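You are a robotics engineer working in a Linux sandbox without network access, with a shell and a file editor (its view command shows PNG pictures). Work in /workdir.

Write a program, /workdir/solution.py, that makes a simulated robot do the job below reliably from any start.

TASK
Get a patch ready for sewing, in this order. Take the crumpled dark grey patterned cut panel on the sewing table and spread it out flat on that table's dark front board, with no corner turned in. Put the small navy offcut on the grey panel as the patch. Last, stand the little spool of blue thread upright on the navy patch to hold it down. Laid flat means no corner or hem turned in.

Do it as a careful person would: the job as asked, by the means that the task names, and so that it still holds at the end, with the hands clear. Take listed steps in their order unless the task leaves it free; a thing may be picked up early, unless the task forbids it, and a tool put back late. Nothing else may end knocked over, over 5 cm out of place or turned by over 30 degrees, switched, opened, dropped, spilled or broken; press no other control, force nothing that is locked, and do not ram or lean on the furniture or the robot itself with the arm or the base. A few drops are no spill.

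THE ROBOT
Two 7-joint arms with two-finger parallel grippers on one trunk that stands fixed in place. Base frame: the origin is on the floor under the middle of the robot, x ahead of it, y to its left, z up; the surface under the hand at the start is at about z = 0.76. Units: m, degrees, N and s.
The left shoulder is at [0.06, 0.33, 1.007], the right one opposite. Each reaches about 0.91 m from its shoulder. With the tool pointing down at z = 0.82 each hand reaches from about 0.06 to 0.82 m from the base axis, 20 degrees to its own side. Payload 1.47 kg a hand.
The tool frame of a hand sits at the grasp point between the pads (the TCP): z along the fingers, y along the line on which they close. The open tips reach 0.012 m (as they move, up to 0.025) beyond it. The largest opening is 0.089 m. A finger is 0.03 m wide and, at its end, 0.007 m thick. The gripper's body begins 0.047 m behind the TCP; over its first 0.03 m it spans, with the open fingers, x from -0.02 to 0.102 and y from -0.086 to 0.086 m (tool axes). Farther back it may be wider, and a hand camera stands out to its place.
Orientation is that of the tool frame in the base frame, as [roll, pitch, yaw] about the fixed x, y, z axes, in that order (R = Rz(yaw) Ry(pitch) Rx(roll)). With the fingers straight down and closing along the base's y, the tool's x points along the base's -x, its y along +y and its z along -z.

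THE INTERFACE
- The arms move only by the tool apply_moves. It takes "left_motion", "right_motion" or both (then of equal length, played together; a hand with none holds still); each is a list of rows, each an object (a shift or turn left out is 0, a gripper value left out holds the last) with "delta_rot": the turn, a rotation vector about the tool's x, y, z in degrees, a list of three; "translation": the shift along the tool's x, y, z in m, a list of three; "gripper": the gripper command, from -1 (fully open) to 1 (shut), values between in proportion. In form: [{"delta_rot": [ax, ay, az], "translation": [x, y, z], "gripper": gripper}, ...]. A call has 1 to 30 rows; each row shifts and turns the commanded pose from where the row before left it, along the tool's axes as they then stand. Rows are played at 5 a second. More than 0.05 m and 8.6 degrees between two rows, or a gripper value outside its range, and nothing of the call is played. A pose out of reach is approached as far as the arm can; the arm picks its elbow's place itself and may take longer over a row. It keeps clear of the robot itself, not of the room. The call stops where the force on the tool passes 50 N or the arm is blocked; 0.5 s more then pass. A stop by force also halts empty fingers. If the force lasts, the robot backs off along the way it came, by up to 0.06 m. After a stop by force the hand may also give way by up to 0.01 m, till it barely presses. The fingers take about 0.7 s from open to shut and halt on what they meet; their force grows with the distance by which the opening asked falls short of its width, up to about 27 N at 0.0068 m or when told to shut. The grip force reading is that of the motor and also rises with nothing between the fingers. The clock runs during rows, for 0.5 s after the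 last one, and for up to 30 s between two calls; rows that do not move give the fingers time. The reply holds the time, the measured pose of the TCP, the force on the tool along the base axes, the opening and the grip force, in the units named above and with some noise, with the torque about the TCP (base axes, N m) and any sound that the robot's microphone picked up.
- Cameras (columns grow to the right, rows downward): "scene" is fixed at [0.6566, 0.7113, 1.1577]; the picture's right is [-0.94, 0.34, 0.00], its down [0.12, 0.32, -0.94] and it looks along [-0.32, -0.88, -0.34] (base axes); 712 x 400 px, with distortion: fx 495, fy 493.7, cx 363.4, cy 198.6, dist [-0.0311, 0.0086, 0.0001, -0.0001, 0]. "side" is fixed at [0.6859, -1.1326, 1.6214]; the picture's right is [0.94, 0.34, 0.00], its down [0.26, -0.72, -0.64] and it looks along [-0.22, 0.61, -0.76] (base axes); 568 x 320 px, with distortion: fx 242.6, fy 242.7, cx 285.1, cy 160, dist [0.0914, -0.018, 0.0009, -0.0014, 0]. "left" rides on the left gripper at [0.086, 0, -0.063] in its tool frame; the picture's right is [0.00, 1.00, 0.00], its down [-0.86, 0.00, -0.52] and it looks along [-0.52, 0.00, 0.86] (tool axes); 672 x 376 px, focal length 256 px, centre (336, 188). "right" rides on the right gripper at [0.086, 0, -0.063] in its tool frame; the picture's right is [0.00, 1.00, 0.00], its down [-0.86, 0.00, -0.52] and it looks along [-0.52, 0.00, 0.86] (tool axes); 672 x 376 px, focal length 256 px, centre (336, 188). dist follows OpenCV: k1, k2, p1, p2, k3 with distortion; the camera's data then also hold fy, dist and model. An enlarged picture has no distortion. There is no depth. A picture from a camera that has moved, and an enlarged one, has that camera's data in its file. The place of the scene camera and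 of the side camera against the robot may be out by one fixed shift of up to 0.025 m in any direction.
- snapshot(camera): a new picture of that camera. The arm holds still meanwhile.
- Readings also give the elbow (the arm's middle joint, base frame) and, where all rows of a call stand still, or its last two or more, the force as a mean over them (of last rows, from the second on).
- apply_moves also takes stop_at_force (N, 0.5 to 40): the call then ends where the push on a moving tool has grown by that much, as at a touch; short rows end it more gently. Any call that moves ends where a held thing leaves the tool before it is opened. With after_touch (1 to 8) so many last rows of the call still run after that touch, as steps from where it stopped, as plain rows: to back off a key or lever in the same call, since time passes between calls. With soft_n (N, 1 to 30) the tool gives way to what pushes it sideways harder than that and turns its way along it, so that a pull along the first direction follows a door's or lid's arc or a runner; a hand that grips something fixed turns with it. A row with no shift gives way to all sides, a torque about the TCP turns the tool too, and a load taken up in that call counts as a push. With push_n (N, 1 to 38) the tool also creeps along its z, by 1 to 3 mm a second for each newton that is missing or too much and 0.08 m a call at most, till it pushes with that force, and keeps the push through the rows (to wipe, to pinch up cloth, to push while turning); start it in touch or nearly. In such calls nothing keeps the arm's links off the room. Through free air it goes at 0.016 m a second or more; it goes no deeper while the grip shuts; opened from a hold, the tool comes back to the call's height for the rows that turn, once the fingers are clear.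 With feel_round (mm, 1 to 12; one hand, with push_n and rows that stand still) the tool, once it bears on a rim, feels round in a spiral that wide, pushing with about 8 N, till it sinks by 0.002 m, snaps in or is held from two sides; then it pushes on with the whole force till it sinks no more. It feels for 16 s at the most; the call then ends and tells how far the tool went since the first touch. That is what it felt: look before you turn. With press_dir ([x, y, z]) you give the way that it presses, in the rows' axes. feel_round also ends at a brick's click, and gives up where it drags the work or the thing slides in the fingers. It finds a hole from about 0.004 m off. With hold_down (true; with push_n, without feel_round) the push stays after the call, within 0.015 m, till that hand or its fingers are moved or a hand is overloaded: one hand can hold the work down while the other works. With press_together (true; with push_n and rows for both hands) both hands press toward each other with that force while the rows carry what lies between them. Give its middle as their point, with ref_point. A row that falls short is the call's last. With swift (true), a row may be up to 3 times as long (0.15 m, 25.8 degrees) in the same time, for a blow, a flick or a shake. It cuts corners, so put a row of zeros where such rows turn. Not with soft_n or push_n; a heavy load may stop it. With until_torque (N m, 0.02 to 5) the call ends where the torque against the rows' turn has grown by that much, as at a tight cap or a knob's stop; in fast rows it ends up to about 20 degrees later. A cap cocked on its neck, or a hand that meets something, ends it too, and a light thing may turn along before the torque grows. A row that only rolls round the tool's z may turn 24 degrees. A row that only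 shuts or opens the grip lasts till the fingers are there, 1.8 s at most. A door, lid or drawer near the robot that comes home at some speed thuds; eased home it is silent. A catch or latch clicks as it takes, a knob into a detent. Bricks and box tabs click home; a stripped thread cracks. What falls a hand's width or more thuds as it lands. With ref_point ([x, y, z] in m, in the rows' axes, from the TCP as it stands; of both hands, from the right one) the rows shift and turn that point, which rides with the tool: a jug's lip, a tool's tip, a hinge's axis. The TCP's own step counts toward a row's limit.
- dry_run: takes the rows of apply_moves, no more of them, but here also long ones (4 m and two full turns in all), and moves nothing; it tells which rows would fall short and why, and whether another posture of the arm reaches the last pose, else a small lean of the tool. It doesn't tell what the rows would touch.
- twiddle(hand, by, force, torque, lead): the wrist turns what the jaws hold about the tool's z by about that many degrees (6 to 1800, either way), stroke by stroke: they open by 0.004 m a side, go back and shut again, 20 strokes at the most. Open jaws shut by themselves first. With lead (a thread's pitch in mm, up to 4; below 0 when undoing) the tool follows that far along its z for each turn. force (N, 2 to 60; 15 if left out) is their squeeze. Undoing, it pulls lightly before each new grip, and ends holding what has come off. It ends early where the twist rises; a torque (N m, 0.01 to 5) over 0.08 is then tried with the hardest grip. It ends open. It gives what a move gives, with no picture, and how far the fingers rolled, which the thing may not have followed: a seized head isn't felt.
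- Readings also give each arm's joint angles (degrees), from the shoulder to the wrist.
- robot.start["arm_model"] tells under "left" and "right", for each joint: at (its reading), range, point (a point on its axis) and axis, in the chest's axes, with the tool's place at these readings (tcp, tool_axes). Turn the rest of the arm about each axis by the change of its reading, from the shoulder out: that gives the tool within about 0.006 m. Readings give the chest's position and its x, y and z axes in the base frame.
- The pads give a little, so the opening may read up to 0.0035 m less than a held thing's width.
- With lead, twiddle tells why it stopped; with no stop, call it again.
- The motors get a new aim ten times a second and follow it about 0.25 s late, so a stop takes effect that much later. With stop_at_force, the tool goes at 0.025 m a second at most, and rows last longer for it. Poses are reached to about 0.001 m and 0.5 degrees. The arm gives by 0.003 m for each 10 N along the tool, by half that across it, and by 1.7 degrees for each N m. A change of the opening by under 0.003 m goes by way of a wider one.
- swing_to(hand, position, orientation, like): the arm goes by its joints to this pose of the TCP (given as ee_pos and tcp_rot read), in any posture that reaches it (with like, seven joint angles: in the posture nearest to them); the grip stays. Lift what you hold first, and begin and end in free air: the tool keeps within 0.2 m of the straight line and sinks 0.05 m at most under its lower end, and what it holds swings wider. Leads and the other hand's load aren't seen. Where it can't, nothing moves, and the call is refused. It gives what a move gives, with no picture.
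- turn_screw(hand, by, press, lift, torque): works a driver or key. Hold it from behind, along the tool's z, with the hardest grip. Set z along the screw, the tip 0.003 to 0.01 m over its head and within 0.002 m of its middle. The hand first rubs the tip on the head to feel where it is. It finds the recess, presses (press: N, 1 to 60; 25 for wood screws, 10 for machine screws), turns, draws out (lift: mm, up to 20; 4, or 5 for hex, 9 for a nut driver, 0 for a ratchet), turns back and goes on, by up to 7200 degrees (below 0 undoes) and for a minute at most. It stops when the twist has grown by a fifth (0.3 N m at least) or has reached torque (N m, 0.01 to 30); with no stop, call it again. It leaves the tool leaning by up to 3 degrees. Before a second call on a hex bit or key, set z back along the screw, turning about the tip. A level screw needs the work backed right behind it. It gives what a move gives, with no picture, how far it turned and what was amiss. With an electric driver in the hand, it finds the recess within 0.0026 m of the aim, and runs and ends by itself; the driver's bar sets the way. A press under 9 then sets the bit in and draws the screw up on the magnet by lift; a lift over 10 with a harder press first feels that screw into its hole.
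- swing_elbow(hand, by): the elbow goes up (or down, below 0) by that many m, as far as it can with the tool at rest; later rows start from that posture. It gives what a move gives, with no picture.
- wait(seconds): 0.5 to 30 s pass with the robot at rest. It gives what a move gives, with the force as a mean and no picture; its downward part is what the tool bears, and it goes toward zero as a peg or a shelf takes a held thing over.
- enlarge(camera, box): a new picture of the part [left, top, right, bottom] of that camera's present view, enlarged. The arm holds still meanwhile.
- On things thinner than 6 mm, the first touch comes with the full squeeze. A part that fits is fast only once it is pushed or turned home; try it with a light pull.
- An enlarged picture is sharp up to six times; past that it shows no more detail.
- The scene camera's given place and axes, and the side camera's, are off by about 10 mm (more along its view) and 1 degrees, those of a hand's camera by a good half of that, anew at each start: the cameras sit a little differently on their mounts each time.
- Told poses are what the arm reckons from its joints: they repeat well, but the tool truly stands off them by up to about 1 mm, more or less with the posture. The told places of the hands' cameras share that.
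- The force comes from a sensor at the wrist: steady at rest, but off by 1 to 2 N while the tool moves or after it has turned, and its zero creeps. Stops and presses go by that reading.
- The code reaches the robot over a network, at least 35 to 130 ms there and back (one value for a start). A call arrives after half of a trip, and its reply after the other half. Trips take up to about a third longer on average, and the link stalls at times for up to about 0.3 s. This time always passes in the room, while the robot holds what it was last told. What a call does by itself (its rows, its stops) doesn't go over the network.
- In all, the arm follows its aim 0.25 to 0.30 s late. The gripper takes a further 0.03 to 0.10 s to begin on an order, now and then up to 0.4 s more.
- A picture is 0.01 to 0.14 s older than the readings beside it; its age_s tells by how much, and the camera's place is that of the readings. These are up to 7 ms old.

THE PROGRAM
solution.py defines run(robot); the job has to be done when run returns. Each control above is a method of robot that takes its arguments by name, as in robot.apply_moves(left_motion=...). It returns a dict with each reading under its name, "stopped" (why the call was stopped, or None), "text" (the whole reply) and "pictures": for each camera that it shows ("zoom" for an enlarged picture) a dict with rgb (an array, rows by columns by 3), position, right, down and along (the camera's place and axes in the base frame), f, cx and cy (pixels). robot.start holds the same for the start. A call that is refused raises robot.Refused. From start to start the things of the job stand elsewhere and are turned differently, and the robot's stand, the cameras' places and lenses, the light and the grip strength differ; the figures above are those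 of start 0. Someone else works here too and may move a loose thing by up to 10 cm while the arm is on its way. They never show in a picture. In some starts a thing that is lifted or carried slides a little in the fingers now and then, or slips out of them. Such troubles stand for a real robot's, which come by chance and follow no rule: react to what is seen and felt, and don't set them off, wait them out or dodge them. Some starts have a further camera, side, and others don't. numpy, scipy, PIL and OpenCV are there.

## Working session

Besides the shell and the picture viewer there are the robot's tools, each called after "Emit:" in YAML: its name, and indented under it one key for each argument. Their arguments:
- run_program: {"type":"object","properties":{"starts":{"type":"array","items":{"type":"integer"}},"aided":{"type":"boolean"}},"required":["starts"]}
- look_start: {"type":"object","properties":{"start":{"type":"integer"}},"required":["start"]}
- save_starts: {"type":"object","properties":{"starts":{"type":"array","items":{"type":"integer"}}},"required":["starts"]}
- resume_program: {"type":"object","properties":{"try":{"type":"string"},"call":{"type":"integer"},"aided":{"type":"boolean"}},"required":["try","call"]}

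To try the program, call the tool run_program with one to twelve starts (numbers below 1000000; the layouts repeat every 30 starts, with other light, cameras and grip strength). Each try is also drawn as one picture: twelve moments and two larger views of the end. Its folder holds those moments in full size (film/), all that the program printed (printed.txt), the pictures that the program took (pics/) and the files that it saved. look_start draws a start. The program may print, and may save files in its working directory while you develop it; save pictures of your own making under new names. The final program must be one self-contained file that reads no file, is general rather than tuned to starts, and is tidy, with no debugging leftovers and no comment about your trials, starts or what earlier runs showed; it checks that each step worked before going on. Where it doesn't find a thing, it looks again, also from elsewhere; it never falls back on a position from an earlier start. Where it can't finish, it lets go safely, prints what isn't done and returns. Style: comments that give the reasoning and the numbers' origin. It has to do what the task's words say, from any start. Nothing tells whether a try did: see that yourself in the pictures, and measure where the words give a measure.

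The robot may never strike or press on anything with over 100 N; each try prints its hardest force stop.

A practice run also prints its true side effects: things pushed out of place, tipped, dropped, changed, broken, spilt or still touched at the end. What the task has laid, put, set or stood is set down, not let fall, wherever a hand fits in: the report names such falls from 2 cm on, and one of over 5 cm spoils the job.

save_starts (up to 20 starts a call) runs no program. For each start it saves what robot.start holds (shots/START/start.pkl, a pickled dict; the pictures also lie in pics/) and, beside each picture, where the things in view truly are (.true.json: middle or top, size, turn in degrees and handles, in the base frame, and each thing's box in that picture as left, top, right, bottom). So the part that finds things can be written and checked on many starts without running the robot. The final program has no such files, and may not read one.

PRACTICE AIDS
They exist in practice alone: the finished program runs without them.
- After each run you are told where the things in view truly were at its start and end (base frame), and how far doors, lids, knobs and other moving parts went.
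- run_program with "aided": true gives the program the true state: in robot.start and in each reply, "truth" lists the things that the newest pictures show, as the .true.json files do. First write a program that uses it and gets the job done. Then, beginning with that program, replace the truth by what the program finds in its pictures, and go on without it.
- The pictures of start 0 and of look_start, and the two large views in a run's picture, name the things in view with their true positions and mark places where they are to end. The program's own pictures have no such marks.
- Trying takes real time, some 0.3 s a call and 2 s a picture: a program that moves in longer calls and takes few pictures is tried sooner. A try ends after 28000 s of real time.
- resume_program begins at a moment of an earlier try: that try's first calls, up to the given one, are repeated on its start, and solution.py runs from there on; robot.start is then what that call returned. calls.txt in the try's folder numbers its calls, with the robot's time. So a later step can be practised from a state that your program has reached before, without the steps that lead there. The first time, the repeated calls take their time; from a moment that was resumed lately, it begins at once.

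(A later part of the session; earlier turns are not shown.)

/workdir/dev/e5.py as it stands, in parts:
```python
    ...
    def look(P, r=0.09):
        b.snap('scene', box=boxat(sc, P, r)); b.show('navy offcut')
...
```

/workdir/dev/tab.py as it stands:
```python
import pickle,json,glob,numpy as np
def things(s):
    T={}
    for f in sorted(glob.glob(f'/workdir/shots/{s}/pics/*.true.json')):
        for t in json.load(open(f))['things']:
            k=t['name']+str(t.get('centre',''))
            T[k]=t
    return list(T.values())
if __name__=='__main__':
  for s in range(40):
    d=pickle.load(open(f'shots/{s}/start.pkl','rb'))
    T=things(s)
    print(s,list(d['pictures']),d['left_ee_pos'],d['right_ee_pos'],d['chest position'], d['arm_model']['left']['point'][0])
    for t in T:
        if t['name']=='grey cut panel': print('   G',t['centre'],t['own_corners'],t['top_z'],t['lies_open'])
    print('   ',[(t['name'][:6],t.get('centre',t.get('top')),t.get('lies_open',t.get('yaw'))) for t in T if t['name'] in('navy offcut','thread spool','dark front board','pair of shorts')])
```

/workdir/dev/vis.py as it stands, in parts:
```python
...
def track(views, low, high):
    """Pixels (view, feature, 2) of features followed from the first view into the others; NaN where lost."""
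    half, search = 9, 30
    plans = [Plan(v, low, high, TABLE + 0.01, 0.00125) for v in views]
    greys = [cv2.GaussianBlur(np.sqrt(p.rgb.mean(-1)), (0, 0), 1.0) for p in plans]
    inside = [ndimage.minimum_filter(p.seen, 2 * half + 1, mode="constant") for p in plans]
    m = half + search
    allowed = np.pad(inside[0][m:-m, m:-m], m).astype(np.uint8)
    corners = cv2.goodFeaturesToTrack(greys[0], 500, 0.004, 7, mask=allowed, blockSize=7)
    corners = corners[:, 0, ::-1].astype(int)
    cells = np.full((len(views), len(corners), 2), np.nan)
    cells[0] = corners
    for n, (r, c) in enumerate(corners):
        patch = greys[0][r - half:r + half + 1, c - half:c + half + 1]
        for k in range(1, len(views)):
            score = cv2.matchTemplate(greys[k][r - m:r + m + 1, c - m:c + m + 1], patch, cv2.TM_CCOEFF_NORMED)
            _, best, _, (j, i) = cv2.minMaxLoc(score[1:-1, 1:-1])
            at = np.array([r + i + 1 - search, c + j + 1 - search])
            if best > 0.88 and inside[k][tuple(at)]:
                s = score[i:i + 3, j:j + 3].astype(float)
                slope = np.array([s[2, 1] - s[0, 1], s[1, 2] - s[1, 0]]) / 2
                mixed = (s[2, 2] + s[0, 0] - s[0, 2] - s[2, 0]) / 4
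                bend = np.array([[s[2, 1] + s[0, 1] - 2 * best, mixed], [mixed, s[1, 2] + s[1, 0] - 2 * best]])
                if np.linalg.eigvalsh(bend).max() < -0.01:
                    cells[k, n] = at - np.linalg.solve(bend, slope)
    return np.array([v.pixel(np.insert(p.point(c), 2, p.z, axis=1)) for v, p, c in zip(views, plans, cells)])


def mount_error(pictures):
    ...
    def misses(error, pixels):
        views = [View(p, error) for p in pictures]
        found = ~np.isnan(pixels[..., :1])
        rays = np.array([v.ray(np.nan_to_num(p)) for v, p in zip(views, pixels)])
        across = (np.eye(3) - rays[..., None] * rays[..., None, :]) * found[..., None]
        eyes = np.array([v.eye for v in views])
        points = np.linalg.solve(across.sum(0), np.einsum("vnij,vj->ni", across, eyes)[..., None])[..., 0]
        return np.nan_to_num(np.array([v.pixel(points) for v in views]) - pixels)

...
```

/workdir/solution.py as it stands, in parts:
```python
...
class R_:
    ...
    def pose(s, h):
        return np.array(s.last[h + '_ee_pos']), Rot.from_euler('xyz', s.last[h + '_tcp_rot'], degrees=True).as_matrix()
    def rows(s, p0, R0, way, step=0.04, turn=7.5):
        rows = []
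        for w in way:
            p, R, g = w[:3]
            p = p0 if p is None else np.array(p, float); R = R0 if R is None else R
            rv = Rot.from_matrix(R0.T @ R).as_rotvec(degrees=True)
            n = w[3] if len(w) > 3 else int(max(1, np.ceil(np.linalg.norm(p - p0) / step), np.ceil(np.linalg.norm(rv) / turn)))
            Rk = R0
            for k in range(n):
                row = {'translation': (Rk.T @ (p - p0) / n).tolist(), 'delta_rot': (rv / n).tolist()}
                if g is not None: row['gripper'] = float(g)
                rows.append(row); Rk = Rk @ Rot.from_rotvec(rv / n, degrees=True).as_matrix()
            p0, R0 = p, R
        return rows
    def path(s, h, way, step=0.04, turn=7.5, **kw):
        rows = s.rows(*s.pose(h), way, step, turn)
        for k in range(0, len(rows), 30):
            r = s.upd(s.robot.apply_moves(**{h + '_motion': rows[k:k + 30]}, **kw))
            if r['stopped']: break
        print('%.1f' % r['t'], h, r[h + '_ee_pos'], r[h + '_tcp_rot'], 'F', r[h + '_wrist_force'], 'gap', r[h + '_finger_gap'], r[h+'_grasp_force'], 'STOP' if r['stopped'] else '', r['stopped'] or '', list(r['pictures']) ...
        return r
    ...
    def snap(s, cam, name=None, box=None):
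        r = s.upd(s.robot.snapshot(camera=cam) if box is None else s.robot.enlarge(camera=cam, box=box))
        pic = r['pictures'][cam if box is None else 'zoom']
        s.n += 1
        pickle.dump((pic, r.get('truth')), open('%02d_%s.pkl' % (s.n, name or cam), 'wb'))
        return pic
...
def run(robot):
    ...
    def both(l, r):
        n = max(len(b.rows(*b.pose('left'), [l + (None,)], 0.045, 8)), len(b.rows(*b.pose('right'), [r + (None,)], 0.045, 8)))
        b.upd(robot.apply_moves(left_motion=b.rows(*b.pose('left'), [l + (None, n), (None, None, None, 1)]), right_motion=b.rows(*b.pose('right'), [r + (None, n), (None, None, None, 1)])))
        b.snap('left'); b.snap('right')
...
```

```bash
cd /workdir
cat > dev/main.py <<'E'
"""Spread the grey panel on the dark board, lay the navy offcut on it, stand the blue spool on that.

Everything is found with the two hand cameras, which are first calibrated on the table itself.
The left hand pinches the panel, draws it onto the board and strokes its pleats out; the panel
stays in touch with the table, since a hanging cloth curls up and lands on its own corners.
The right hand then brings the offcut and the spool. Each step is a loop of looking, acting and
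looking again, so a thing that was moved or has slipped is simply found and fetched anew.

Lengths are in m, angles in degrees, places in the base frame.
"""
from collections import namedtuple

import cv2
import numpy as np
from scipy import ndimage
from scipy.optimize import least_squares
from scipy.spatial.transform import Rotation

# Sizes of the furniture and the things, as measured.
TABLE = 0.76
BOARD_DEPTH = 0.30
PANEL_SIZE = (0.165, 0.145)
OFFCUT_SIZE = (0.069, 0.059)
SPOOL_HEIGHT, SPOOL_RADIUS, THREAD_RADIUS, FLANGE = 0.043, 0.014, 0.0123, 0.004

# The gripper, and the heights of its TCP that follow from it.
OPEN = 0.089
TOUCH = TABLE + 0.025  # nearly shut fingertips, 0.025 beyond the TCP, meet the table
HOVER = TABLE + 0.10  # the tips pass 0.03 over a spool and the camera sees what lies under them
SPOOL_GRIP = TOUCH + 0.007  # the pads cover both flanges and the tips stay off the cloth
BERTH = 0.062  # room to a spool's axis: 0.04 for fingers or load, its radius, 0.008 to spare
PRESS = 4.0  # N; well over the force sensor's error of 2 N, and light enough for cloth to slide

TRIES = 5


class Trouble(Exception):
    """The job cannot go on."""


def unit(angle):
    return np.array([np.cos(np.radians(angle)), np.sin(np.radians(angle))])


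def bearing(vector):
    return np.degrees(np.arctan2(vector[1], vector[0]))


def apart(a, b):
    return np.linalg.norm(np.subtract(a, b), axis=-1)


def off_line(point, a, b):
    """Distance of a point from the stretch (or stretches) a-b."""
    run = np.subtract(b, a)
    share = ((point - a) * run).sum(-1) / np.maximum((run * run).sum(-1), 1e-9)
    return apart(point, a + np.clip(share, 0, 1)[..., None] * run)


# ---------------------------------------------------------------- cameras

class View:
    """A hand camera's picture, its pose corrected by the error of the mount (shift, turn)."""

    def __init__(self, picture, error):
        axes = np.column_stack([picture[k] for k in ("right", "down", "along")])
        self.rgb, self.f = picture["rgb"].astype(np.float32), picture["f"]
        self.eye = np.asarray(picture["position"]) + axes @ error[:3]
        self.axes = axes @ Rotation.from_rotvec(error[3:]).as_matrix()
        self.centre = np.array([picture["cx"], picture["cy"]]) - 0.5  # as an array index
        self.clear = np.ones(self.rgb.shape[:2], np.float32)  # 0 where the fingers are in the way
        for finger in picture["fingers"]:
            cv2.fillConvexPoly(self.clear, cv2.convexHull(self.pixel(finger).astype(np.int32)), 0)
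        # Blueness, redness and lightness. As log ratios the first two hardly change with shade
        # or exposure; the 8 grey levels added keep the grain of dark parts down.
        r, g, b = np.moveaxis(np.log(cv2.GaussianBlur(self.rgb, (0, 0), 0.8) + 8), -1, 0)
        self.tint = np.dstack([b - (r + g) / 2, r - g, (r + g + b) / 3])

    def pixel(self, points):
        d = (points - self.eye) @ self.axes
        return self.centre + self.f * d[..., :2] / np.maximum(d[..., 2:], 1e-3)

    def ray(self, pixels):
        d = (pixels - self.centre) / self.f @ self.axes[:, :2].T + self.axes[:, 2]
        return d / np.linalg.norm(d, axis=-1, keepdims=True)

    def place(self, pixel, z):
        """Where (x, y) a pixel's ray comes down to the height z."""
        ray = self.ray(pixel)
        return (self.eye + ray * (z - self.eye[2]) / min(ray[2], -1e-3))[:2]


class Plan:
    """A view redrawn on the table as seen from straight above: rows run along x, columns along y."""

    def __init__(self, view, low, high, cell=0.001):
        self.low, self.cell = np.asarray(low, float), cell
        shape = np.rint((np.asarray(high) - self.low) / cell).astype(int)
        points = self.point(np.moveaxis(np.indices(shape), 0, -1))
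        pixels = view.pixel(np.insert(points, 2, TABLE, axis=-1)).astype(np.float32)
        self.rgb, self.tint = (cv2.remap(a, pixels, None, cv2.INTER_LINEAR, borderMode=cv2.BORDER_REPLICATE)
                               for a in (view.rgb, view.tint))
        self.seen = cv2.remap(view.clear, pixels, None, cv2.INTER_LINEAR) > 0.99

    def point(self, cells):
        return self.low + self.cell * np.asarray(cells, float)


def peak_offset(s):
    """Where the top of a 3 x 3 patch of scores lies from its middle; NaN on a ridge, which has none."""
    slope = np.array([s[2, 1] - s[0, 1], s[1, 2] - s[1, 0]]) / 2
    mixed = (s[2, 2] + s[0, 0] - s[0, 2] - s[2, 0]) / 4
    bend = np.array([[s[2, 1] + s[0, 1] - 2 * s[1, 1], mixed], [mixed, s[1, 2] + s[1, 0] - 2 * s[1, 1]]])
    return -np.linalg.solve(bend, slope) if np.linalg.eigvalsh(bend).max() < -0.01 else np.nan


def track(views):
    """Pixels [view, feature] of features of the first view that others show too; NaN where lost.

    On the table plane the views differ by little more than a shift, so patches can be matched.
    """
    half, search = 9, 30  # cells: patches of 24 mm, sought within 37 mm
    y = views[0].eye[1]
    plans = [Plan(v, (0.2, y - 0.45), (0.95, y + 0.45), 0.00125) for v in views]
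    greys = [cv2.GaussianBlur(np.sqrt(p.rgb.mean(-1)), (0, 0), 1.0) for p in plans]
    inside = [ndimage.minimum_filter(p.seen, 2 * half + 1, mode="constant") for p in plans]
    m = half + search
    allowed = np.pad(inside[0][m:-m, m:-m], m).astype(np.uint8)
    corners = cv2.goodFeaturesToTrack(greys[0], 500, 0.004, 7, mask=allowed, blockSize=7)
    if corners is None:
        raise Trouble("a hand camera shows nothing")
    corners = corners[:, 0, ::-1].astype(int)
    cells = np.full((len(views), len(corners), 2), np.nan)
    cells[0] = corners
    for n, (r, c) in enumerate(corners):
        patch = greys[0][r - half:r + half + 1, c - half:c + half + 1]
        for k in range(1, len(views)):
            score = cv2.matchTemplate(greys[k][r - m:r + m + 1, c - m:c + m + 1], patch, cv2.TM_CCOEFF_NORMED)
            _, best, _, (j, i) = cv2.minMaxLoc(score[1:-1, 1:-1])
            at = (r + i + 1 - search, c + j + 1 - search)
            if best > 0.88 and inside[k][at]:
                cells[k, n] = np.add(at, peak_offset(score[i:i + 3, j:j + 3].astype(float)))
    cells = cells[:, np.isfinite(cells[..., 0]).sum(0) >= 2]
    return np.array([v.pixel(np.insert(p.point(c), 2, TABLE, axis=1)) for v, p, c in zip(views, plans, cells)])


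def mount_error(pictures):
    """The shift and turn of a camera on its mount with which its rays to each feature meet."""
    spread = np.array([0.005, 0.005, 0.008, 0.01, 0.01, 0.01])  # the mount's tolerance, m and rad

    def misses(error, pixels):
        rays, eyes, frames = [], [], []
        for view, seen in zip(nominal, pixels):
            frames.append(view.axes @ Rotation.from_rotvec(error[3:]).as_matrix() @ view.axes.T)
            rays.append(view.ray(np.nan_to_num(seen)) @ frames[-1].T)
            eyes.append(view.eye + view.axes @ error[:3])
        rays = np.array(rays)
        across = (np.eye(3) - rays[..., None] * rays[..., None, :]) * np.isfinite(pixels[..., :1, None])
        points = np.linalg.solve(across.sum(0), np.einsum("vnij,vj->ni", across, eyes)[..., None])[..., 0]
        return np.nan_to_num([v.pixel(v.eye + (points - e) @ f) for v, e, f in zip(nominal, eyes, frames)] - pixels)

    error = np.zeros(6)
    nominal = [View(p, error) for p in pictures]
    for gate, soft in ((15.0, 1.0), (1.5, 0.25)):  # px: a rough pass, then one without false matches
        pixels = track([View(p, error) for p in pictures])
        pixels = pixels[:, np.abs(misses(error, pixels)).max((0, 2)) < gate]
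        error = spread * least_squares(lambda u: np.append(misses(u * spread, pixels), 0.1 * u),
                                       error / spread, loss="cauchy", f_scale=soft).x
    return error


# ---------------------------------------------------------------- finding things

def read_table(view):
    """(x of the seam behind the dark board, y of the table's left end, tint of its pale top), or None.

    The pale top is the cameras' white card: all colour limits below are taken from its tint.
    """
    plan = Plan(view, (0.35, view.eye[1] - 0.5), (0.8, view.eye[1] + 0.4), 0.002)
    light = np.where(plan.seen, plan.tint[..., 2], np.nan)
    rise = light[6:] - light[:-6]
    votes = np.where(rise > 0.4, np.nan_to_num(light[4:-2] - light[2:-4]), 0).sum(1)
    if not votes.any():
        return None
    seam = np.argmax(votes > 0.7 * votes.max())  # the nearest long step from dark to pale
    seam += np.argmax(votes[seam:seam + 4]) + 3
    strip = np.median(plan.tint[seam + 2:seam + 7], axis=0)
    pale = (rise[seam - 3] > 0.3) & (strip[:, 1] < 0.2) & (plan.rgb[seam + 4].max(-1) < 250)
    if pale.sum() < 20:
        return None
    pale &= strip[:, 1] < np.percentile(strip[pale, 1], 10) + 0.05  # pink cloth is redder by 0.12
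    white = np.median(strip[pale], axis=0)
    pale = ndimage.binary_opening(pale & (np.abs(strip[:, 0] - white[0]) < 0.06), np.ones(4))
    if not pale.any():
        return None
    return *plan.point((seam, np.flatnonzero(pale)[-1] + 1)), white * (1, 1, 0)


class Cloth:
    """The outline of a cloth, and how it compares with that cloth lying flat."""

    def __init__(self, plan, mask, size):
        contours, _ = cv2.findContours(mask.astype(np.uint8), cv2.RETR_EXTERNAL, cv2.CHAIN_APPROX_NONE)
        self.outline = plan.point(max(contours, key=len)[:, 0, ::-1])
        self.centre = plan.point(ndimage.center_of_mass(mask))
        self.share = mask.sum() * plan.cell ** 2 / np.prod(size)
        self.whole = not (mask & ~ndimage.binary_erosion(plan.seen, iterations=3)).any()
        self.box = cv2.boxPoints(cv2.minAreaRect(self.outline.astype(np.float32))).astype(float)
        self.corner_gaps = apart(self.box[:, None], self.outline).min(1)

    def sides(self):
        """Middle, outward normal and length of each side of the enclosing box."""
        for a, b in zip(self.box, np.roll(self.box, 1, axis=0)):
            out = (a + b) / 2 - self.box.mean(0)
            yield (a + b) / 2, out / np.linalg.norm(out), apart(a, b)

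    def rim(self, start, direction):
        """The last point of the cloth on the line from start in that direction."""
        offsets = self.outline - start
        aside = np.abs(offsets @ (-direction[1], direction[0]))
        return start + direction * (offsets[aside < aside.min() + 0.003] @ direction).max()


def largest(mask, weight):
    """The connected part of the mask that holds the most weight, and that weight."""
    labels, count = ndimage.label(mask)
    sums = np.bincount(labels.ravel(), (weight & mask).ravel(), count + 1)
    return labels == sums.argmax(), sums.max()


def find_panel(view, low, high):
    """The grey panel is 0.10 bluer than the pale top; the board is 0.11 less blue, its sheen as blue."""
    plan = Plan(view, low, high)
    blue, red, _ = np.moveaxis(cv2.GaussianBlur(plan.tint, (0, 0), 1.5), -1, 0)
    grey = (blue > 0.06) & (blue < 0.22) & plan.seen
    printed = (blue > 0.06) | ((red > 0.35) & (blue > -0.7 * red))  # with its blue and red figures
    core = ndimage.binary_opening(ndimage.binary_fill_holes(printed & plan.seen), iterations=3)
    core, cells = largest(core, grey)
    if cells < 2500:  # a tenth of the panel
        return None
    # The rim is the sharpest change of colour within 6 mm of that core.
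    seeds = np.where(ndimage.binary_dilation(core, iterations=6), 0, 1).astype(np.int32)
    seeds[ndimage.binary_erosion(core, iterations=2)] = 2
    colour = np.clip(cv2.GaussianBlur(plan.tint, (0, 0), 0.8) * (250, 100, 80) + (128, 100, -220), 0, 255)
    parts = cv2.watershed(colour.astype(np.uint8), seeds)
    return Cloth(plan, ndimage.binary_dilation(parts == 2, np.ones((2, 2))), PANEL_SIZE)


def find_offcut(view, low, high):
    """Navy has a blueness of 0.42 with as much red as green; blue thread and print lack the red."""
    plan = Plan(view, low, high)
    blue, red, _ = np.moveaxis(cv2.GaussianBlur(plan.tint, (0, 0), 0.8), -1, 0)
    navy = ndimage.binary_opening((blue > 0.23) & (np.abs(red + 0.04) < 0.17) & plan.seen, np.ones((4, 4)))
    navy, cells = largest(navy, blue > 0.3)
    if cells < 800:  # a fifth of the offcut
        return None
    mask = np.zeros(navy.shape, np.uint8)  # the hull takes in the pale figure on its edge
    cv2.fillConvexPoly(mask, cv2.convexHull(cv2.findNonZero(navy.astype(np.uint8))), 1)
    return Cloth(plan, mask > 0, OFFCUT_SIZE)


Spool = namedtuple("Spool", "centre heading blue fit")  # heading: of a lying spool's axis, else None


def draw_spool(view, pose, origin, shape):
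    """A spool as the view would show it (1 flange, 2 thread): standing at (x, y) or lying at (x, y, heading)."""
    lying = len(pose) > 2
    centre = np.append(pose[:2], TABLE + (SPOOL_RADIUS if lying else SPOOL_HEIGHT / 2))
    axis = np.append(unit(pose[2]), 0) if lying else np.array([0.0, 0.0, 1.0])
    across = np.array([0.0, 0.0, 1.0] if lying else [1.0, 0.0, 0.0])
    ring = unit(np.arange(0, 360, 18)).T @ [across, np.cross(axis, across)]
    axis *= np.sign(axis @ (view.eye - centre))  # far parts are painted first
    outer, inner = SPOOL_HEIGHT / 2, SPOOL_HEIGHT / 2 - FLANGE
    image = np.zeros(shape, np.uint8)
    for ends, radius, label in (((-outer, -inner), SPOOL_RADIUS, 1), ((-inner, inner), THREAD_RADIUS, 2),
                                ((inner, outer), SPOOL_RADIUS, 1)):
        pixels = view.pixel(np.vstack([centre + end * axis + radius * ring for end in ends])) - origin
        cv2.fillConvexPoly(image, cv2.convexHull(np.rint(16 * pixels).astype(np.int32)), label, shift=4)
    return image


def fit_spool(view, thread, flange, guess):
    """The pose near the guess whose drawing best covers thread and flanges, and the share covered."""
    middle = np.append(guess, TABLE + SPOOL_RADIUS)
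    reach = 0.05 * view.f / ((middle - view.eye) @ view.axes[:, 2])
    origin = np.maximum(view.pixel(middle) - reach, 0).astype(int)
    window = tuple(slice(o, o + int(2 * reach)) for o in origin[::-1])
    thread, flange = thread[window], flange[window]

    def cover(pose):
        image = draw_spool(view, pose, origin, thread.shape)
        on_thread = np.count_nonzero(thread & (image == 2)) / max(np.count_nonzero(thread | (image == 2)), 1)
        on_flange = np.count_nonzero(flange & (image == 1)) / max(np.count_nonzero(image == 1), 1)
        return (on_thread + on_flange) / 2

    def climb(pose):
        best = cover(pose)
        for size in (0.008, 0.004, 0.002, 0.001, 0.0005):
            steps = np.diag([size, size, 2500 * size][:len(pose)])
            while True:
                trials = np.vstack([pose + steps, pose - steps])
                scores = [cover(trial) for trial in trials]
                if max(scores) <= best:
                    break
                pose, best = trials[np.argmax(scores)], max(scores)
        return pose, best

    return max((climb(p) for p in [guess] + [np.append(guess, h) for h in (0, 45, 90, 135)]), key=lambda r: r[1])


def find_spools(view, low, high):
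    """The spools in view, best fit first: blue thread between wooden flanges, or red between white ones."""
    blue, red, light = np.moveaxis(view.tint, -1, 0)
    clear = view.clear > 0
    wood = (blue < -0.28) & (red > 0.1) & (red < 0.55)
    white = (light > np.median(light) + 0.4) & (np.abs(blue) < 0.2)
    spools = []
    for is_blue, thread, flange in ((True, (blue > 0.35) & (red < -0.22), wood), (False, red > 0.6, white)):
        labels, count = ndimage.label(thread & clear)
        for label in np.flatnonzero(np.bincount(labels.ravel())[1:] >= 30) + 1:
            part = labels == label
            guess = view.place(np.argwhere(part).mean(0)[::-1], TABLE + SPOOL_RADIUS)
            if (guess > low).all() and (guess < high).all():
                pose, fit = fit_spool(view, part, flange & clear, guess)
                if fit > 0.62:  # a patch of colour without flanges gets 0.5 at most
                    spools.append(Spool(pose[:2], pose[2] if len(pose) > 2 else None, is_blue, fit))
    return sorted(spools, key=lambda s: -s.fit)


# ---------------------------------------------------------------- moving

def tool(yaw=0.0, lean=0.0):
    """Fingers down, turned by yaw about the vertical; a positive lean points the camera more steeply down."""
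    return Rotation.from_euler("ZY", [yaw, 180 + lean], degrees=True)


class Hand:
    """One arm with its gripper and camera."""

    def __init__(self, robot, side):
        self.robot, self.side, self.reply = robot, side, robot.start
        self.outward = 1 if side == "left" else -1
        self.shoulder = np.array(robot.start["arm_model"][side]["point"][0][:2])
        self.error, self.white = np.zeros(6), np.zeros(3)

    @property
    def position(self):
        return np.array(self.reply[self.side + "_ee_pos"])

    @property
    def turn(self):
        return Rotation.from_euler("xyz", self.reply[self.side + "_tcp_rot"], degrees=True)

    @property
    def gap(self):
        return self.reply[self.side + "_finger_gap"]

    def yaw_at(self, *places, wish=0.0):
        """The yaw nearest to the wish that the wrist allows at all those places.

        The last joint meets its stop 5 degrees outward of the bearing from the shoulder.
        """
        limits = [self.outward * bearing(np.subtract(p[:2], self.shoulder)) + 6 for p in places]
        return self.outward * max(self.outward * wish, *limits)

    def play(self, rows, **options):
        """Play the rows; returns why they were stopped, or None."""
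        for first in range(0, len(rows), 30):
            self.reply = self.robot.apply_moves(**{self.side + "_motion": rows[first:first + 30]}, **options)
            if self.reply["stopped"]:
                break
        return self.reply["stopped"]

    def move(self, xy=None, z=None, turn=None, gap=None, step=0.045, **options):
        """Go straight to a pose, by that step a row; what is left out stays as it is."""
        here, now = self.position, self.turn
        shift = np.append(here[:2] if xy is None else xy, here[2] if z is None else z) - here
        twist = np.zeros(3) if turn is None else (now.inv() * turn).as_rotvec(degrees=True)
        count = int(max(np.linalg.norm(shift) / step, np.linalg.norm(twist) / 8.0)) + 1
        rows = []
        for k in range(count):
            axes = now * Rotation.from_rotvec(twist * k / count, degrees=True)
            rows.append({"translation": axes.inv().apply(shift / count).tolist(),
                         "delta_rot": (twist / count).tolist()})
        if gap is not None:
            rows[0]["gripper"] = 1 - 2 * gap / OPEN
        return self.play(rows + [{"translation": [0, 0, 0]}], **options)  # the last row lets the arm settle

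    def travel(self, xy, z, turn, gap=OPEN):
        """Take the empty hand to a pose, above everything that stands on the board."""
        if self.position[2] < HOVER - 0.01:
            self.move(z=HOVER, step=0.02)
        for _ in range(2):
            self.move(xy, z, turn, gap)
            if apart(self.position, [*xy, z]) < 0.006:
                return
        raise Trouble(f"the {self.side} hand cannot get to {np.round([*xy, z], 3)}")

    def grip(self, *gaps, **options):
        """Take the fingers through these openings, one a row."""
        return self.play([{"gripper": float(1 - 2 * gap / OPEN)} for gap in gaps], **options)

    def touch(self, z=TOUCH):
        """Lower the hand till it, or what it holds, meets the surface expected at this TCP height."""
        if self.position[2] > z + 0.016:
            self.move(z=z + 0.012, step=0.015)
        for _ in range(3):  # the sensor's own error can end a descent early
            self.move(z=z - 0.008, step=0.005, stop_at_force=2.5)
            if self.position[2] < z + 0.006:
                break

    def picture(self, reply):
        """The hand's picture in a reply, with the corners of a solid round each finger and its links."""
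        inner = self.gap / 2 - 0.002
        corners = np.array([(x, y, z) for x in (-0.017, 0.017) for y, z in
                            ((inner, 0.026), (inner + 0.016, 0.026), (inner, -0.04), (inner + 0.04, -0.04))])
        fingers = [self.position + self.turn.apply(corners * (1, side, 1)) for side in (1, -1)]
        return dict(reply["pictures"][self.side], fingers=fingers)

    def snapshot(self):
        return self.picture(self.robot.snapshot(camera=self.side))

    def view(self, picture=None):
        """A picture, by default a new one, corrected for the camera's mount and colour cast."""
        view = View(picture or self.snapshot(), self.error)
        view.tint -= self.white
        return view


# ---------------------------------------------------------------- the job

class Job:
    def __init__(self, robot):
        self.left, self.right = Hand(robot, "left"), Hand(robot, "right")
        self.seam = self.end = None  # x of the board's far edge, y of its left end
        self.low = self.high = None  # the part of the table in which things are looked for
        self.panel = self.offcut = self.spool = self.red_spool = None  # as last seen

    # ------------------------------------------------------------ looking

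    def survey(self):
        """Calibrate both cameras, measure the table and note where the things are."""
        pictures = {}
        for hand, y in ((self.right, -0.31), (self.left, 0.06)):
            # Turning and leaning between the pictures is what shows a shift of the camera.
            # The last pose overlooks that hand's half of the board.
            pictures[hand] = [hand.snapshot()]
            for x, aside, z, yaw, lean in ((0.40, 0.0, 0.97, 60, -10), (0.38, 0.0, 0.93, 15, -15),
                                           (0.40, 0.06, 1.02, 0, 15)):
                xy = (x, y + hand.outward * aside)
                hand.travel(xy, z, tool(hand.yaw_at(xy, wish=hand.outward * yaw), lean))
                pictures[hand].append(hand.snapshot())
            hand.error = mount_error(pictures[hand])
            tables = [t for t in (read_table(hand.view(p)) for p in pictures[hand]) if t]
            if not tables:
                raise Trouble("the dark board was not found")
            # The left hand comes last, and it is the one that sees the table's end.
            self.seam, self.end, hand.white = (np.median(values, axis=0) for values in zip(*tables))
        self.low = np.array([self.seam - BOARD_DEPTH - 0.02, self.end - 1.2])
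        self.high = np.array([self.seam + 0.25, self.end + 0.03])
        for hand, taken in pictures.items():
            for picture in taken:
                self.note(hand.view(picture))

    def note(self, view):
        """Remember what a view shows; returns the names of the things in it."""
        low = np.maximum(self.low, view.eye[:2] - 0.35)
        high = np.maximum(np.minimum(self.high, view.eye[:2] + (0.55, 0.35)), low + 0.05)
        spools = find_spools(view, low, np.minimum(high, (self.seam + 0.1, np.inf)))
        found = {"panel": find_panel(view, low, high), "offcut": find_offcut(view, low, high),
                 "spool": next((s for s in spools if s.blue), None),
                 "red_spool": next((s for s in spools if not s.blue), None)}
        for name, thing in found.items():
            # A cloth cut off by the picture's edge or a finger only hints at where to look.
            if isinstance(thing, Cloth) and not thing.whole:
                known, found[name] = getattr(self, name), None
                if known and apart(known.centre, thing.centre) < apart(known.centre, known.box[0]):
                    continue
            if thing:
                setattr(self, name, thing)
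        return {name for name, thing in found.items() if thing}

    def overlook(self, hand, xy, z=TABLE + 0.19):
        """Look steeply down on a place. The hand stays over the board, clear of machine and thread cones."""
        xy = (np.clip(xy[0] + 0.03, 0.33, self.seam - 0.06), xy[1])
        hand.travel(xy, z, tool(hand.yaw_at(xy), 12))
        return self.note(hand.view())

    def locate(self, hand, name, near=None):
        """See a thing afresh: where it is expected, or else from places all along the board."""
        known = getattr(self, name)
        if (near is not None or known) and name in self.overlook(hand, known.centre if near is None else near):
            return getattr(self, name)
        for seeker, back in ((self.left, 0.1), (self.left, 0.3), (self.right, 0.5), (self.right, 0.75)):
            self.make_way(seeker)
            if name in self.overlook(seeker, (self.seam - 0.13, self.end - back), TABLE + 0.26):
                self.make_way(hand)
                return getattr(self, name)
        raise Trouble(f"the {name} was not found")

    def hover(self, hand, name, aim):
        """Bring the hand over a thing till a picture from there shows it still in place.

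        aim(thing) gives the place and the yaw for the fingers; the last of them are returned.
        """
        for _ in range(TRIES):
            xy, yaw = aim(getattr(self, name) or self.locate(hand, name))
            hand.travel(xy, HOVER, tool(yaw))
            if name not in self.note(hand.view()):
                self.locate(hand, name)
                continue
            new_xy, new_yaw = aim(getattr(self, name))
            if apart(new_xy, xy) < 0.015:
                return new_xy, new_yaw
        raise Trouble(f"the {name} could not be pinned down")

    # ------------------------------------------------------------ handling

    def rest(self, hand):
        xy = (0.33, self.end + 0.18) if hand is self.left else (0.38, min(self.end - 0.58, -0.35))
        if apart(hand.position[:2], xy) > 0.06 or hand.position[2] < TABLE + 0.2:
            hand.travel(xy, TABLE + 0.26, tool(hand.yaw_at(xy)))

    def make_way(self, hand):
        self.rest(self.right if hand is self.left else self.left)

    def carry(self, hand, goal, z, spools, step=0.03):
        """Carry a load low, so that a slip does no harm: round the spools, or over them if need be.

        Returns False if it was lost on the way.
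        """
        start = hand.position[:2]
        # Detours stay on the board, 0.06 short of the seam, where clothes and the phone begin.
        grid = np.mgrid[self.seam - BOARD_DEPTH + 0.04:self.seam - 0.055:0.01,
                        min(start[1], goal[1]) - 0.04:max(start[1], goal[1]):0.01].reshape(2, -1).T
        vias = np.vstack([goal, grid])
        for centre in (s.centre for s in spools if s):
            room = min(BERTH, apart(centre, start) - 0.001, apart(centre, goal) - 0.001)
            vias = vias[np.minimum(off_line(centre, start, vias), off_line(centre, vias, goal)) > room]
        if len(vias):
            via = vias[np.argmin(apart(start, vias) + 1.001 * apart(vias, goal))]
        else:
            via, z = goal, z + SPOOL_HEIGHT
        legs = [start, via] + ([goal] if apart(via, goal) > 0 else [])
        return not any(hand.move(xy, z, step=step if n else 0.012) for n, xy in enumerate(legs))

    def pinch(self, hand, xy, yaw, gap):
        """Press the parted fingertips on a cloth and shut them on the fold that rises between them."""
        hand.move(xy, TOUCH + 0.045, tool(yaw), gap, step=0.01)
        hand.touch()
        hand.grip(gap, gap, 0, 0, push_n=PRESS)
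        hand.move(z=TOUCH + 0.006, gap=0)
        return hand.gap > 0.0008  # a fold reads 0.002, nothing 0

    def unpinch(self, hand, gap):
        """The reverse of a pinch: fingertips that part while they press draw the fold flat again."""
        hand.touch()
        hand.grip(0, 0, *np.arange(0.008, gap, 0.008), gap, gap, push_n=PRESS)
        hand.move(z=HOVER, step=0.02)

    def stroke(self, hand, start, direction, length):
        """Press the shut fingertips on a cloth and slide it along, stopping short of any spool."""
        for centre in (s.centre for s in (self.spool, self.red_spool) if s):
            while length > 0 and off_line(centre, start, start + length * direction) < BERTH - 0.015:
                length -= 0.005
        if length <= 0:
            return
        goal = start + length * direction
        # The broad side of the fingers leads where the wrist allows it.
        hand.travel(start, HOVER, tool(hand.yaw_at(start, goal, wish=(bearing(direction) + 45) % 90 - 45)), 0)
        hand.touch()
        hand.grip(0, push_n=PRESS, hold_down=True)
        hand.move(goal, step=0.01, push_n=PRESS)
        hand.move(z=HOVER, step=0.02)

    def spool_yaw(self, hand, *places):
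        """The least yaw that keeps both fingers, 0.035 to either side, clear of the red spool."""
        def cost(yaw):
            fingers = [places[0] + side * 0.035 * unit(yaw + 90) for side in (1, -1)]
            room = apart(fingers, self.red_spool.centre).min() if self.red_spool else np.inf
            return abs(yaw) + 5000 * max(0.055 - room, 0)
        return min((hand.yaw_at(*places, wish=hand.outward * w) for w in range(-60, 101, 10)), key=cost)

    def move_spool(self, hand, goal):
        """Fetch the blue spool and stand it at the goal; the caller looks whether that worked."""
        self.make_way(hand)
        xy, yaw = self.hover(hand, "spool", lambda s: (s.centre, self.spool_yaw(hand, s.centre, goal)))
        wide = 2 * SPOOL_RADIUS + 0.024
        hand.move(xy, SPOOL_GRIP + SPOOL_HEIGHT, tool(yaw), wide, step=0.01)
        hand.move(xy, SPOOL_GRIP, step=0.005, stop_at_force=5)
        if (hand.position[2] < SPOOL_GRIP + 0.005 and "spool" in self.note(hand.view())
                and apart(self.spool.centre, xy) < 0.009):
            hand.grip(2 * SPOOL_RADIUS + 0.006, 0, 0)
            if hand.gap > SPOOL_RADIUS and self.carry(hand, goal, SPOOL_GRIP + 0.013, [self.red_spool]):
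                hand.touch(SPOOL_GRIP)
            hand.grip(2 * SPOOL_RADIUS + 0.004, wide)
        hand.move(z=HOVER, step=0.015)

    # ------------------------------------------------------------ the steps

    def clear_lane(self):
        """The panel needs the last 0.275 of the board; a blue spool that stands there is set aside."""
        for _ in range(TRIES):
            spool = self.spool or self.locate(self.left, "spool")
            if spool.centre[1] < self.end - 0.275:
                return
            spots = np.array([(self.seam - x, self.end - y) for y in (0.32, 0.34) for x in (0.15, 0.11, 0.19, 0.23)])
            room = np.min([apart(spots, t.centre) for t in (self.red_spool, self.offcut) if t], axis=0, initial=0.11)
            spot = spots[np.argmax(room)]
            self.move_spool(self.left, spot)
            self.locate(self.left, "spool", self.left.position[:2])
        raise Trouble("the blue spool is still in the panel's way")

    def panel_flat(self):
        return self.panel.share > 0.95 and self.panel.corner_gaps.max() < 0.012

    def panel_on_board(self):
        low, high = self.panel.outline.min(0), self.panel.outline.max(0)
        return low[0] > self.seam - BOARD_DEPTH + 0.015 and high[0] < self.seam - 0.04 and high[1] < self.end - 0.05

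    def fetch_panel(self, goal):
        """Pinch the pleat at the panel's near edge and draw the panel onto the board, its tail trailing."""
        hand = self.left

        def aim(panel):
            # 0.04 from the free left edge both fingers stand on the panel, clear of the cloth beside it.
            front = panel.outline[panel.outline[:, 0] < panel.outline[:, 0].min() + 0.03]
            y = front[:, 1].max() - 0.039
            xy = np.array([panel.rim(np.array([panel.centre[0], y + 0.025]), unit(180))[0] + 0.018, y])
            return xy, hand.yaw_at(xy, (goal[0] - 0.065, y))

        xy, yaw = self.hover(hand, "panel", aim)
        if self.pinch(hand, xy, yaw, 0.04):
            # Raising the edge by 0.03 frees the corner that lies under the neighbouring cloth.
            y, x = min(xy[1], self.end - 0.07), goal[0] - PANEL_SIZE[0] / 2 + 0.018
            legs = (((xy[0] - 0.01, y + 0.005), 0.03, 0.01), (((xy[0] + x) / 2, y + 0.005), 0.03, 0.02),
                    ((x, y), 0.01, 0.02))
            if not any(hand.move(to, TOUCH + height, step=step) for to, height, step in legs):
                self.unpinch(hand, 0.06)
                return
        hand.grip(0.04)

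    def spread_panel(self):
        hand = self.left
        goal = np.array([self.seam - BOARD_DEPTH / 2 - 0.01, self.end - 0.145])
        self.make_way(hand)
        panel = self.panel or self.locate(hand, "panel")
        for attempt in range(3 * TRIES):
            if self.panel_flat() and self.panel_on_board():
                return
            self.clear_lane()
            if panel.outline[:, 0].max() > self.seam - 0.02:
                self.fetch_panel(goal)
                expected = hand.position[:2] + (0.065, 0)
            else:
                if not self.panel_on_board() or apart(panel.centre, goal) > 0.02:
                    # Drawn by one edge, a cloth gives up its pleats before its far edge follows.
                    _, out, width = max(panel.sides(), key=lambda s: s[1] @ (goal - panel.centre))
                    rim = panel.rim(panel.centre, out)
                    length = (goal - rim) @ out + min(np.prod(PANEL_SIZE) / width, PANEL_SIZE[0]) / 2
                else:
                    out = unit(bearing(panel.box[attempt % 4] - panel.centre))
                    rim, length = panel.rim(panel.centre, out) - 0.01 * out, 0.025
                self.stroke(hand, rim - 0.013 * out, out, length)
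                expected = (panel.centre + 3 * goal) / 4
            panel = self.locate(hand, "panel", expected)
        raise Trouble("the panel would not lie flat")

    def lay_patch(self):
        hand = self.right
        self.make_way(hand)

        def aim(offcut):
            # Pinched across its narrow way, the offcut has flaps too short to hang in under it.
            _, out, _ = min(offcut.sides(), key=lambda s: s[2])
            wish = (bearing(out) + 135) % 180 - 135
            return offcut.centre, hand.yaw_at(offcut.centre, self.panel.centre, wish=wish)

        for _ in range(TRIES):
            xy, yaw = self.hover(hand, "offcut", aim)
            # The flaps hang 0.023 below the fingertips and have to clear the panel's edge.
            if self.pinch(hand, xy, yaw, 0.022) and self.carry(hand, self.panel.centre, TOUCH + 0.035,
                                                               [self.spool, self.red_spool]):
                self.unpinch(hand, 0.036)
            else:
                hand.grip(0.022)
            offcut = self.locate(hand, "offcut", hand.position[:2])
            if apart(offcut.centre, self.panel.centre) < 0.025 and offcut.share > 0.85:
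                return
        raise Trouble("the offcut would not lie flat on the panel")

    def stand_spool(self):
        for _ in range(TRIES):
            goal = self.offcut.centre
            self.move_spool(self.right, goal)
            spool = self.locate(self.right, "spool", self.right.position[:2] - (0.06, 0))
            if spool.heading is None and apart(spool.centre, self.offcut.centre) < 0.012:
                return
        raise Trouble("the spool would not stand on the patch")

    def let_go(self):
        for hand in (self.left, self.right):
            if hand.position[2] < HOVER - 0.01:
                hand.grip(max(hand.gap, 0.045))
            hand.move(z=max(hand.position[2], TABLE + 0.22), step=0.03)


def run(robot):
    job = Job(robot)
    steps = [("looking the table over", job.survey), ("spreading the grey panel", job.spread_panel),
             ("laying the navy patch", job.lay_patch), ("standing the blue spool", job.stand_spool)]
    for n, (_, step) in enumerate(steps):
        try:
            step()
        except (Trouble, robot.Refused) as reason:
            print(f"Not done: {', '.join(name for name, _ in steps[n:])} ({reason}).")
            break
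    else:
        print("Done: the panel lies flat on the board, the patch on it, and the spool stands on the patch.")
    job.let_go()
E
cat > dev/log.py <<'E'


# ---- development logging (not part of the final program)
import pickle as _pk, traceback as _tb
_run = run
def _say(*a):
    with open('log.txt', 'a') as f: print(*a, file=f)
def _desc(t):
    if isinstance(t, Cloth): return f'{t.centre.round(3)} share {t.share:.3f} gaps {(t.corner_gaps*1000).round()}'
    return f'{t.centre.round(4)} {t.heading} fit {t.fit:.2f}'
_note = Job.note
def _n(self, view):
    r = _note(self, view); _say('   SEE', '; '.join(f'{k} {_desc(getattr(self, k))}' for k in sorted(r)))
    _pk.dump({'seam': self.seam, 'end': self.end, 'left': (self.left.error, self.left.white), 'right': (self.right.error, self.right.white)}, open('cal.pkl', 'wb'))
    return r
Job.note = _n
class _R:
    def __init__(s, robot): s._r = robot; s.start = robot.start; s.Refused = robot.Refused; s.n = 0; s.seen = {}
    def __getattr__(s, name):
        def call(**kw):
            r = getattr(s._r, name)(**kw); s.n += 1
            h = 'left' if 'left_motion' in kw else 'right' if 'right_motion' in kw else kw.get('camera', kw.get('hand'))
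            o = {k: v for k, v in kw.items() if 'motion' not in k}
            if name == 'dry_run': _say(s.n, 'dry', r['text'][:300])
            elif name in ('snapshot', 'enlarge'): _say(s.n, name, h)
            else:
                extra = [l for l in r['text'].split('\n') if not l.startswith(('t:', 'left_', 'right_', 'chest', 'left joints', 'right joints'))]
                _say(s.n, r['t'], h[0], r[h + '_ee_pos'], r[h + '_tcp_rot'], 'F', r[h + '_wrist_force'][2], 'gap', r[h + '_finger_gap'], r[h + '_grasp_force'], o or '', ' '.join(extra).replace('the force on the tool changed by as much as was asked; the commanded pose now lies on the row\'s line, as far along as the tool got', 'touch')[:260])
            for t in r.get('truth') or []:
                if t['name'] in ('grey cut panel', 'navy offcut', 'thread spool'):
                    d = str([t['name']] + [t[k] for k in ('centre', 'own_corners', 'lies_open', 'top_z', 'tilt') if k in t])
                    if d not in s.seen: s.seen[d] = 1; _say('      TRUE', d)
            return r
        return call
def run(robot):
    try: _run(_R(robot))
    except Exception: _say(_tb.format_exc()); raise
E
cat > dev/t1.py <<'E'
import sys,glob,pickle,time; sys.path.insert(0,'/workdir/dev')
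from main import *
from tab import things
np.set_printoptions(precision=1,suppress=True,linewidth=200)
MOUNT=np.array([[0,1,0],[-.856,0,-.517],[-.517,0,.856]]).T
def withfingers(p,gap=.089):
    A=np.column_stack([p[k] for k in("right","down","along")]); R=A@MOUNT.T; pos=np.array(p['position'])-R@[.086,0,-.063]
    class H: pass
    h=H(); h.gap=gap;h.position=pos;h.turn=Rotation.from_matrix(R);h.side='x'
    return Hand.picture(h,{'pictures':{'x':p}})
if __name__=='__main__':
 for d in sorted(glob.glob('runs/008*')):
    st=pickle.load(open(d+'/start.pkl','rb')); T=things(int(d.split('start')[1])); sp=np.array([t['centre'][:2] for t in T if t['name']=='thread spool'])
    o=np.array([t['centre'] for t in T if t['name']=='grey cut panel'][0][:2])-[.582,.131]
    for h in('left','right'):
        pics=[withfingers(p) for p in [st['pictures'][h]]+[pickle.load(open(f,'rb'))[0] for f in sorted(glob.glob(f'{d}/*_{h}.pkl'))]]
        e=mount_error(pics); V=[View(p,e) for p in pics]; tb=[t for t in map(read_table,V) if t]
        w=np.median([t[2] for t in tb],0)
        print(d[-7:],h[0],e[:3]*1000,'seam',np.array([t[0]-o[0] for t in tb])*1000,'end',np.array([t[1]-o[1] for t in tb])*1000,'w',np.array([t[2][0] for t in tb])*100)
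        for v in V:
            v.tint-=w; t0=time.time(); lo,hi=o+[.185,-.7],o+[.755,.25]; s=''
            P=find_panel(v,lo,hi); N=find_offcut(v,lo,hi); S=find_spools(v,lo,o+[.6,.25])
            if P:
                fr=P.outline[P.outline[:,0]<P.outline[:,0].min()+.03]; y=fr[:,1].max()
                s+=f' P{int(P.whole)} {(np.array([P.rim(np.array([P.centre[0],y-.014]),unit(180))[0],y])-o-[.505,.182])*1000}'
            if N: s+=f' N{int(N.whole)} {(N.centre-o-[.38,-.292])*1000} {N.share:.2f}'
            for q in S: s+=f" {'B' if q.blue else 'R'}{'' if q.heading is None else ' LYING'} {(q.centre-sp[apart(sp,q.centre).argmin()])*1000} {q.fit:.2f}"
            print('    %.1fs'%(time.time()-t0),s)
E
python3 dev/t1.py
```

```text
start10 l [-4.5 -2.8  5.2] seam [502. 466. 502. 466.] end [214.1 100.6 215.3  94. ] w [ -7.7  -9.4  -7.5 -10.2]
    0.3s  P1 [-3. -3.] N0 [4.2 5.7] 0.62 R [-1.8 -4.2] 0.73
    0.3s  P0 [-3. -3.]
    0.3s  P1 [-2. -3.] N0 [-1.2  0.2] 0.87 R [-2.1 -2.5] 0.79
    0.8s  P1 [-2. -2.]
start10 r [-8.  -7.1 -1.6] seam [504. 504. 504. 504.] end [ -11.  -151.2  -10.2   -7.7] w [ 0.2 -0.1 -0.6 -0.4]
    0.3s  P0 [0. 0.] N1 [ 0.9 -0.7] 0.94 B [0.8 2.4] 0.76
    0.3s  P1 [  71. -516.] N1 [ 1.2 -1. ] 0.97
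    0.3s  P0 [ 125. -406.] N1 [ 0.9 -0.2] 0.94 B [0.6 2.9] 0.80
    0.4s  P0 [  68. -583.] N1 [ 1.5 -0.6] 0.99 R [ 0.2 -0.1] 0.63
start14 l [ 3.  -2.7 16.8] seam [504. 468. 504. 504.] end [212.5 100.6 214.1 352.1] w [ -6.8 -10.1  -6.6 -10.8]
    0.3s  P1 [-2. -3.]
    0.4s  P0 [ 2. -2.] B [-0.3 -1.9] 0.84
    0.4s  P1 [-2. -3.] N0 [-0.9 -6. ] 0.95 R [-1.5 -4.9] 0.81
    0.8s  P1 [-1. -3.]
start14 r [ 2.5  2.7 -6. ] seam [504. 504. 504. 504.] end [ -12.4 -151.   -13.4  -13.5] w [-6.6 -6.3 -6.  -6.2]
    0.3s  P1 [-3. -4.] N1 [-0.5 -1.2] 0.96
    0.2s  N0 [ 0.8 -1.8] 0.94
    0.2s  N1 [-0.3 -0.8] 0.97 R [-0.9  0.2] 0.79
    0.4s  P0 [ 121. -475.] N1 [ 0.5 -0.7] 0.99 R [-0.  -0.6] 0.84
start17 l [ 1.  -6.2  4.9] seam [500. 496. 500. 502.] end [209.9 209.9 212.6 361.7] w [ -4.3   0.3  -4.5 -12.9]
    0.3s  P1 [-4. -4.] N0 [0.4 4.7] 0.76 B [-4.5  0.9] 0.82
    0.3s  P1 [-10. -46.]
    0.3s  P0 [-6. -4.] N0 [ 0.4 14.2] 0.37
    0.7s  P1 [-4. -2.]
start17 r [-6.8 -3.8  7. ] seam [500. 500. 502. 502.] end [ -16.7  -21.5 -164.5  -19.8] w [-7.9 -7.8 -7.4 -8.5]
    0.5s  P0 [  69. -510.] N1 [-0.8 -1.5] 0.90 R [-1.3 -1.7] 0.79
    0.4s  P1 [  64. -507.] N1 [-1.5 -1. ] 0.92 R [-1.4 -0.7] 0.80 B [-3.1 -0.5] 0.64
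    0.5s  P0 [  1. -11.] N1 [-1.  -1.7] 0.92 R [-0.5 -2. ] 0.71
    0.5s  P0 [  79. -539.] N1 [-0.9 -1.4] 0.97 B [-3.2 -1.6] 0.70 R [-1.3 -1.1] 0.65
start19 l [ 3.3  4.  -0.8] seam [506. 472. 506. 508.] end [213.2  96.9 211.3 379.4] w [ -3.8  -8.8  -3.7 -13.8]
    0.4s  P1 [ 1. -4.] N1 [ 0.7 -5.9] 0.93 R [ 0.7 -4.6] 0.80 B [ 6.4 -0.5] 0.64
    0.4s  P0 [ 4. -3.] B [ 3.2 -0.8] 0.80
    0.4s  P1 [ 1. -3.] N0 [ 1.7 -3.7] 0.87 R [ 0.4 -4.5] 0.82 B [2.7 0.1] 0.63
    0.7s  P1 [ 2. -3.]
start19 r [ 4.4 -5.  -5.5] seam [500. 500. 502. 500.] end [ -11.3 -151.9  -12.9  -11.8] w [-12.3 -12.6 -12.9 -13.1]
    0.5s  P1 [ 3. -4.] N1 [-1.1 -0.5] 0.93 B [2.2 0.2] 0.82 R [0.  0.7] 0.68
    0.3s  P0 [  66. -515.] N1 [-1.3  0.1] 0.95
    0.4s  P0 [ -4. -39.] N1 [-0.9 -0.8] 0.94 R [-0.9  0.2] 0.76
    0.4s  P1 [  69. -519.] N1 [-0.8 -0.3] 0.98 R [-0.5 -0.3] 0.87
start26 l [ 2.4 -2.1  5.6] seam [502. 500. 502. 504.] end [212.9 198.2 214.5 366.2] w [ -3.4   3.4  -3.  -10.5]
    0.4s  P1 [-3. -2.] N1 [-1.4 -1.3] 0.93 R [-0.6 -2.4] 0.79 B [-1.  -1.5] 0.76
    0.2s  P0 [ 1. -4.]
    0.3s  P0 [-2. -1.] N0 [-1.7 -2.6] 0.93 R [-0.7 -5.3] 0.77
    0.7s  P1 [-2. -1.]
start26 r [-3.5  0.5 -1.2] seam [502. 504. 504. 504.] end [-150.6 -150.8   -8.5   -6.6] w [-4.  -3.9 -4.7 -4.7]
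    0.3s  P0 [ 0. -1.] N1 [ 1.5 -0.3] 0.91
    0.4s  P0 [  79. -546.] N1 [ 1.6 -1.4] 0.95 R [ 1.2 -0. ] 0.75 B [ 1.3 -0.7] 0.72
    0.4s  P1 [  72. -520.] N1 [1.2 0.3] 0.93
    0.3s  P0 [  85. -463.] N1 [1.1 0. ] 0.98
_start3 l [  2.4  -1.4 -11.2] seam [504. 466. 504. 468.] end [213.6  98.2 214.6  95.3] w [ -7.4  -9.4  -7.1 -10.7]
    0.4s  P1 [-2. -2.] N1 [-0.8 -1.6] 0.95 R [-0.6 -0.8] 0.79 B [-0.4 -0.6] 0.68
    0.4s  P0 [-2. -2.]
    0.5s  P1 [-2. -2.] N0 [-0.3 -0.7] 0.89 R [-0.9 -2.2] 0.77 B [-0.1  0.4] 0.72
    0.6s  P1 [-2. -1.]
_start3 r [ 2.2  3.7 -2.2] seam [504. 504. 504. 506.] end [  -9.3 -150.5   -8.1   -8.8] w [-4.5 -4.4 -4.8 -5. ]
    0.4s  P1 [-2.  1.] N1 [0.7 0. ] 0.94 R [-1.7  0.7] 0.66
    0.2s  P1 [  70. -519.] N1 [ 0.7 -1.1] 0.96
    0.2s  N1 [0.8 0.1] 0.93
    0.4s  P1 [  85. -552.] N1 [ 1.5 -0.6] 0.99 R [ 0. -0.] 0.75 B [0.7 1. ] 0.70
```

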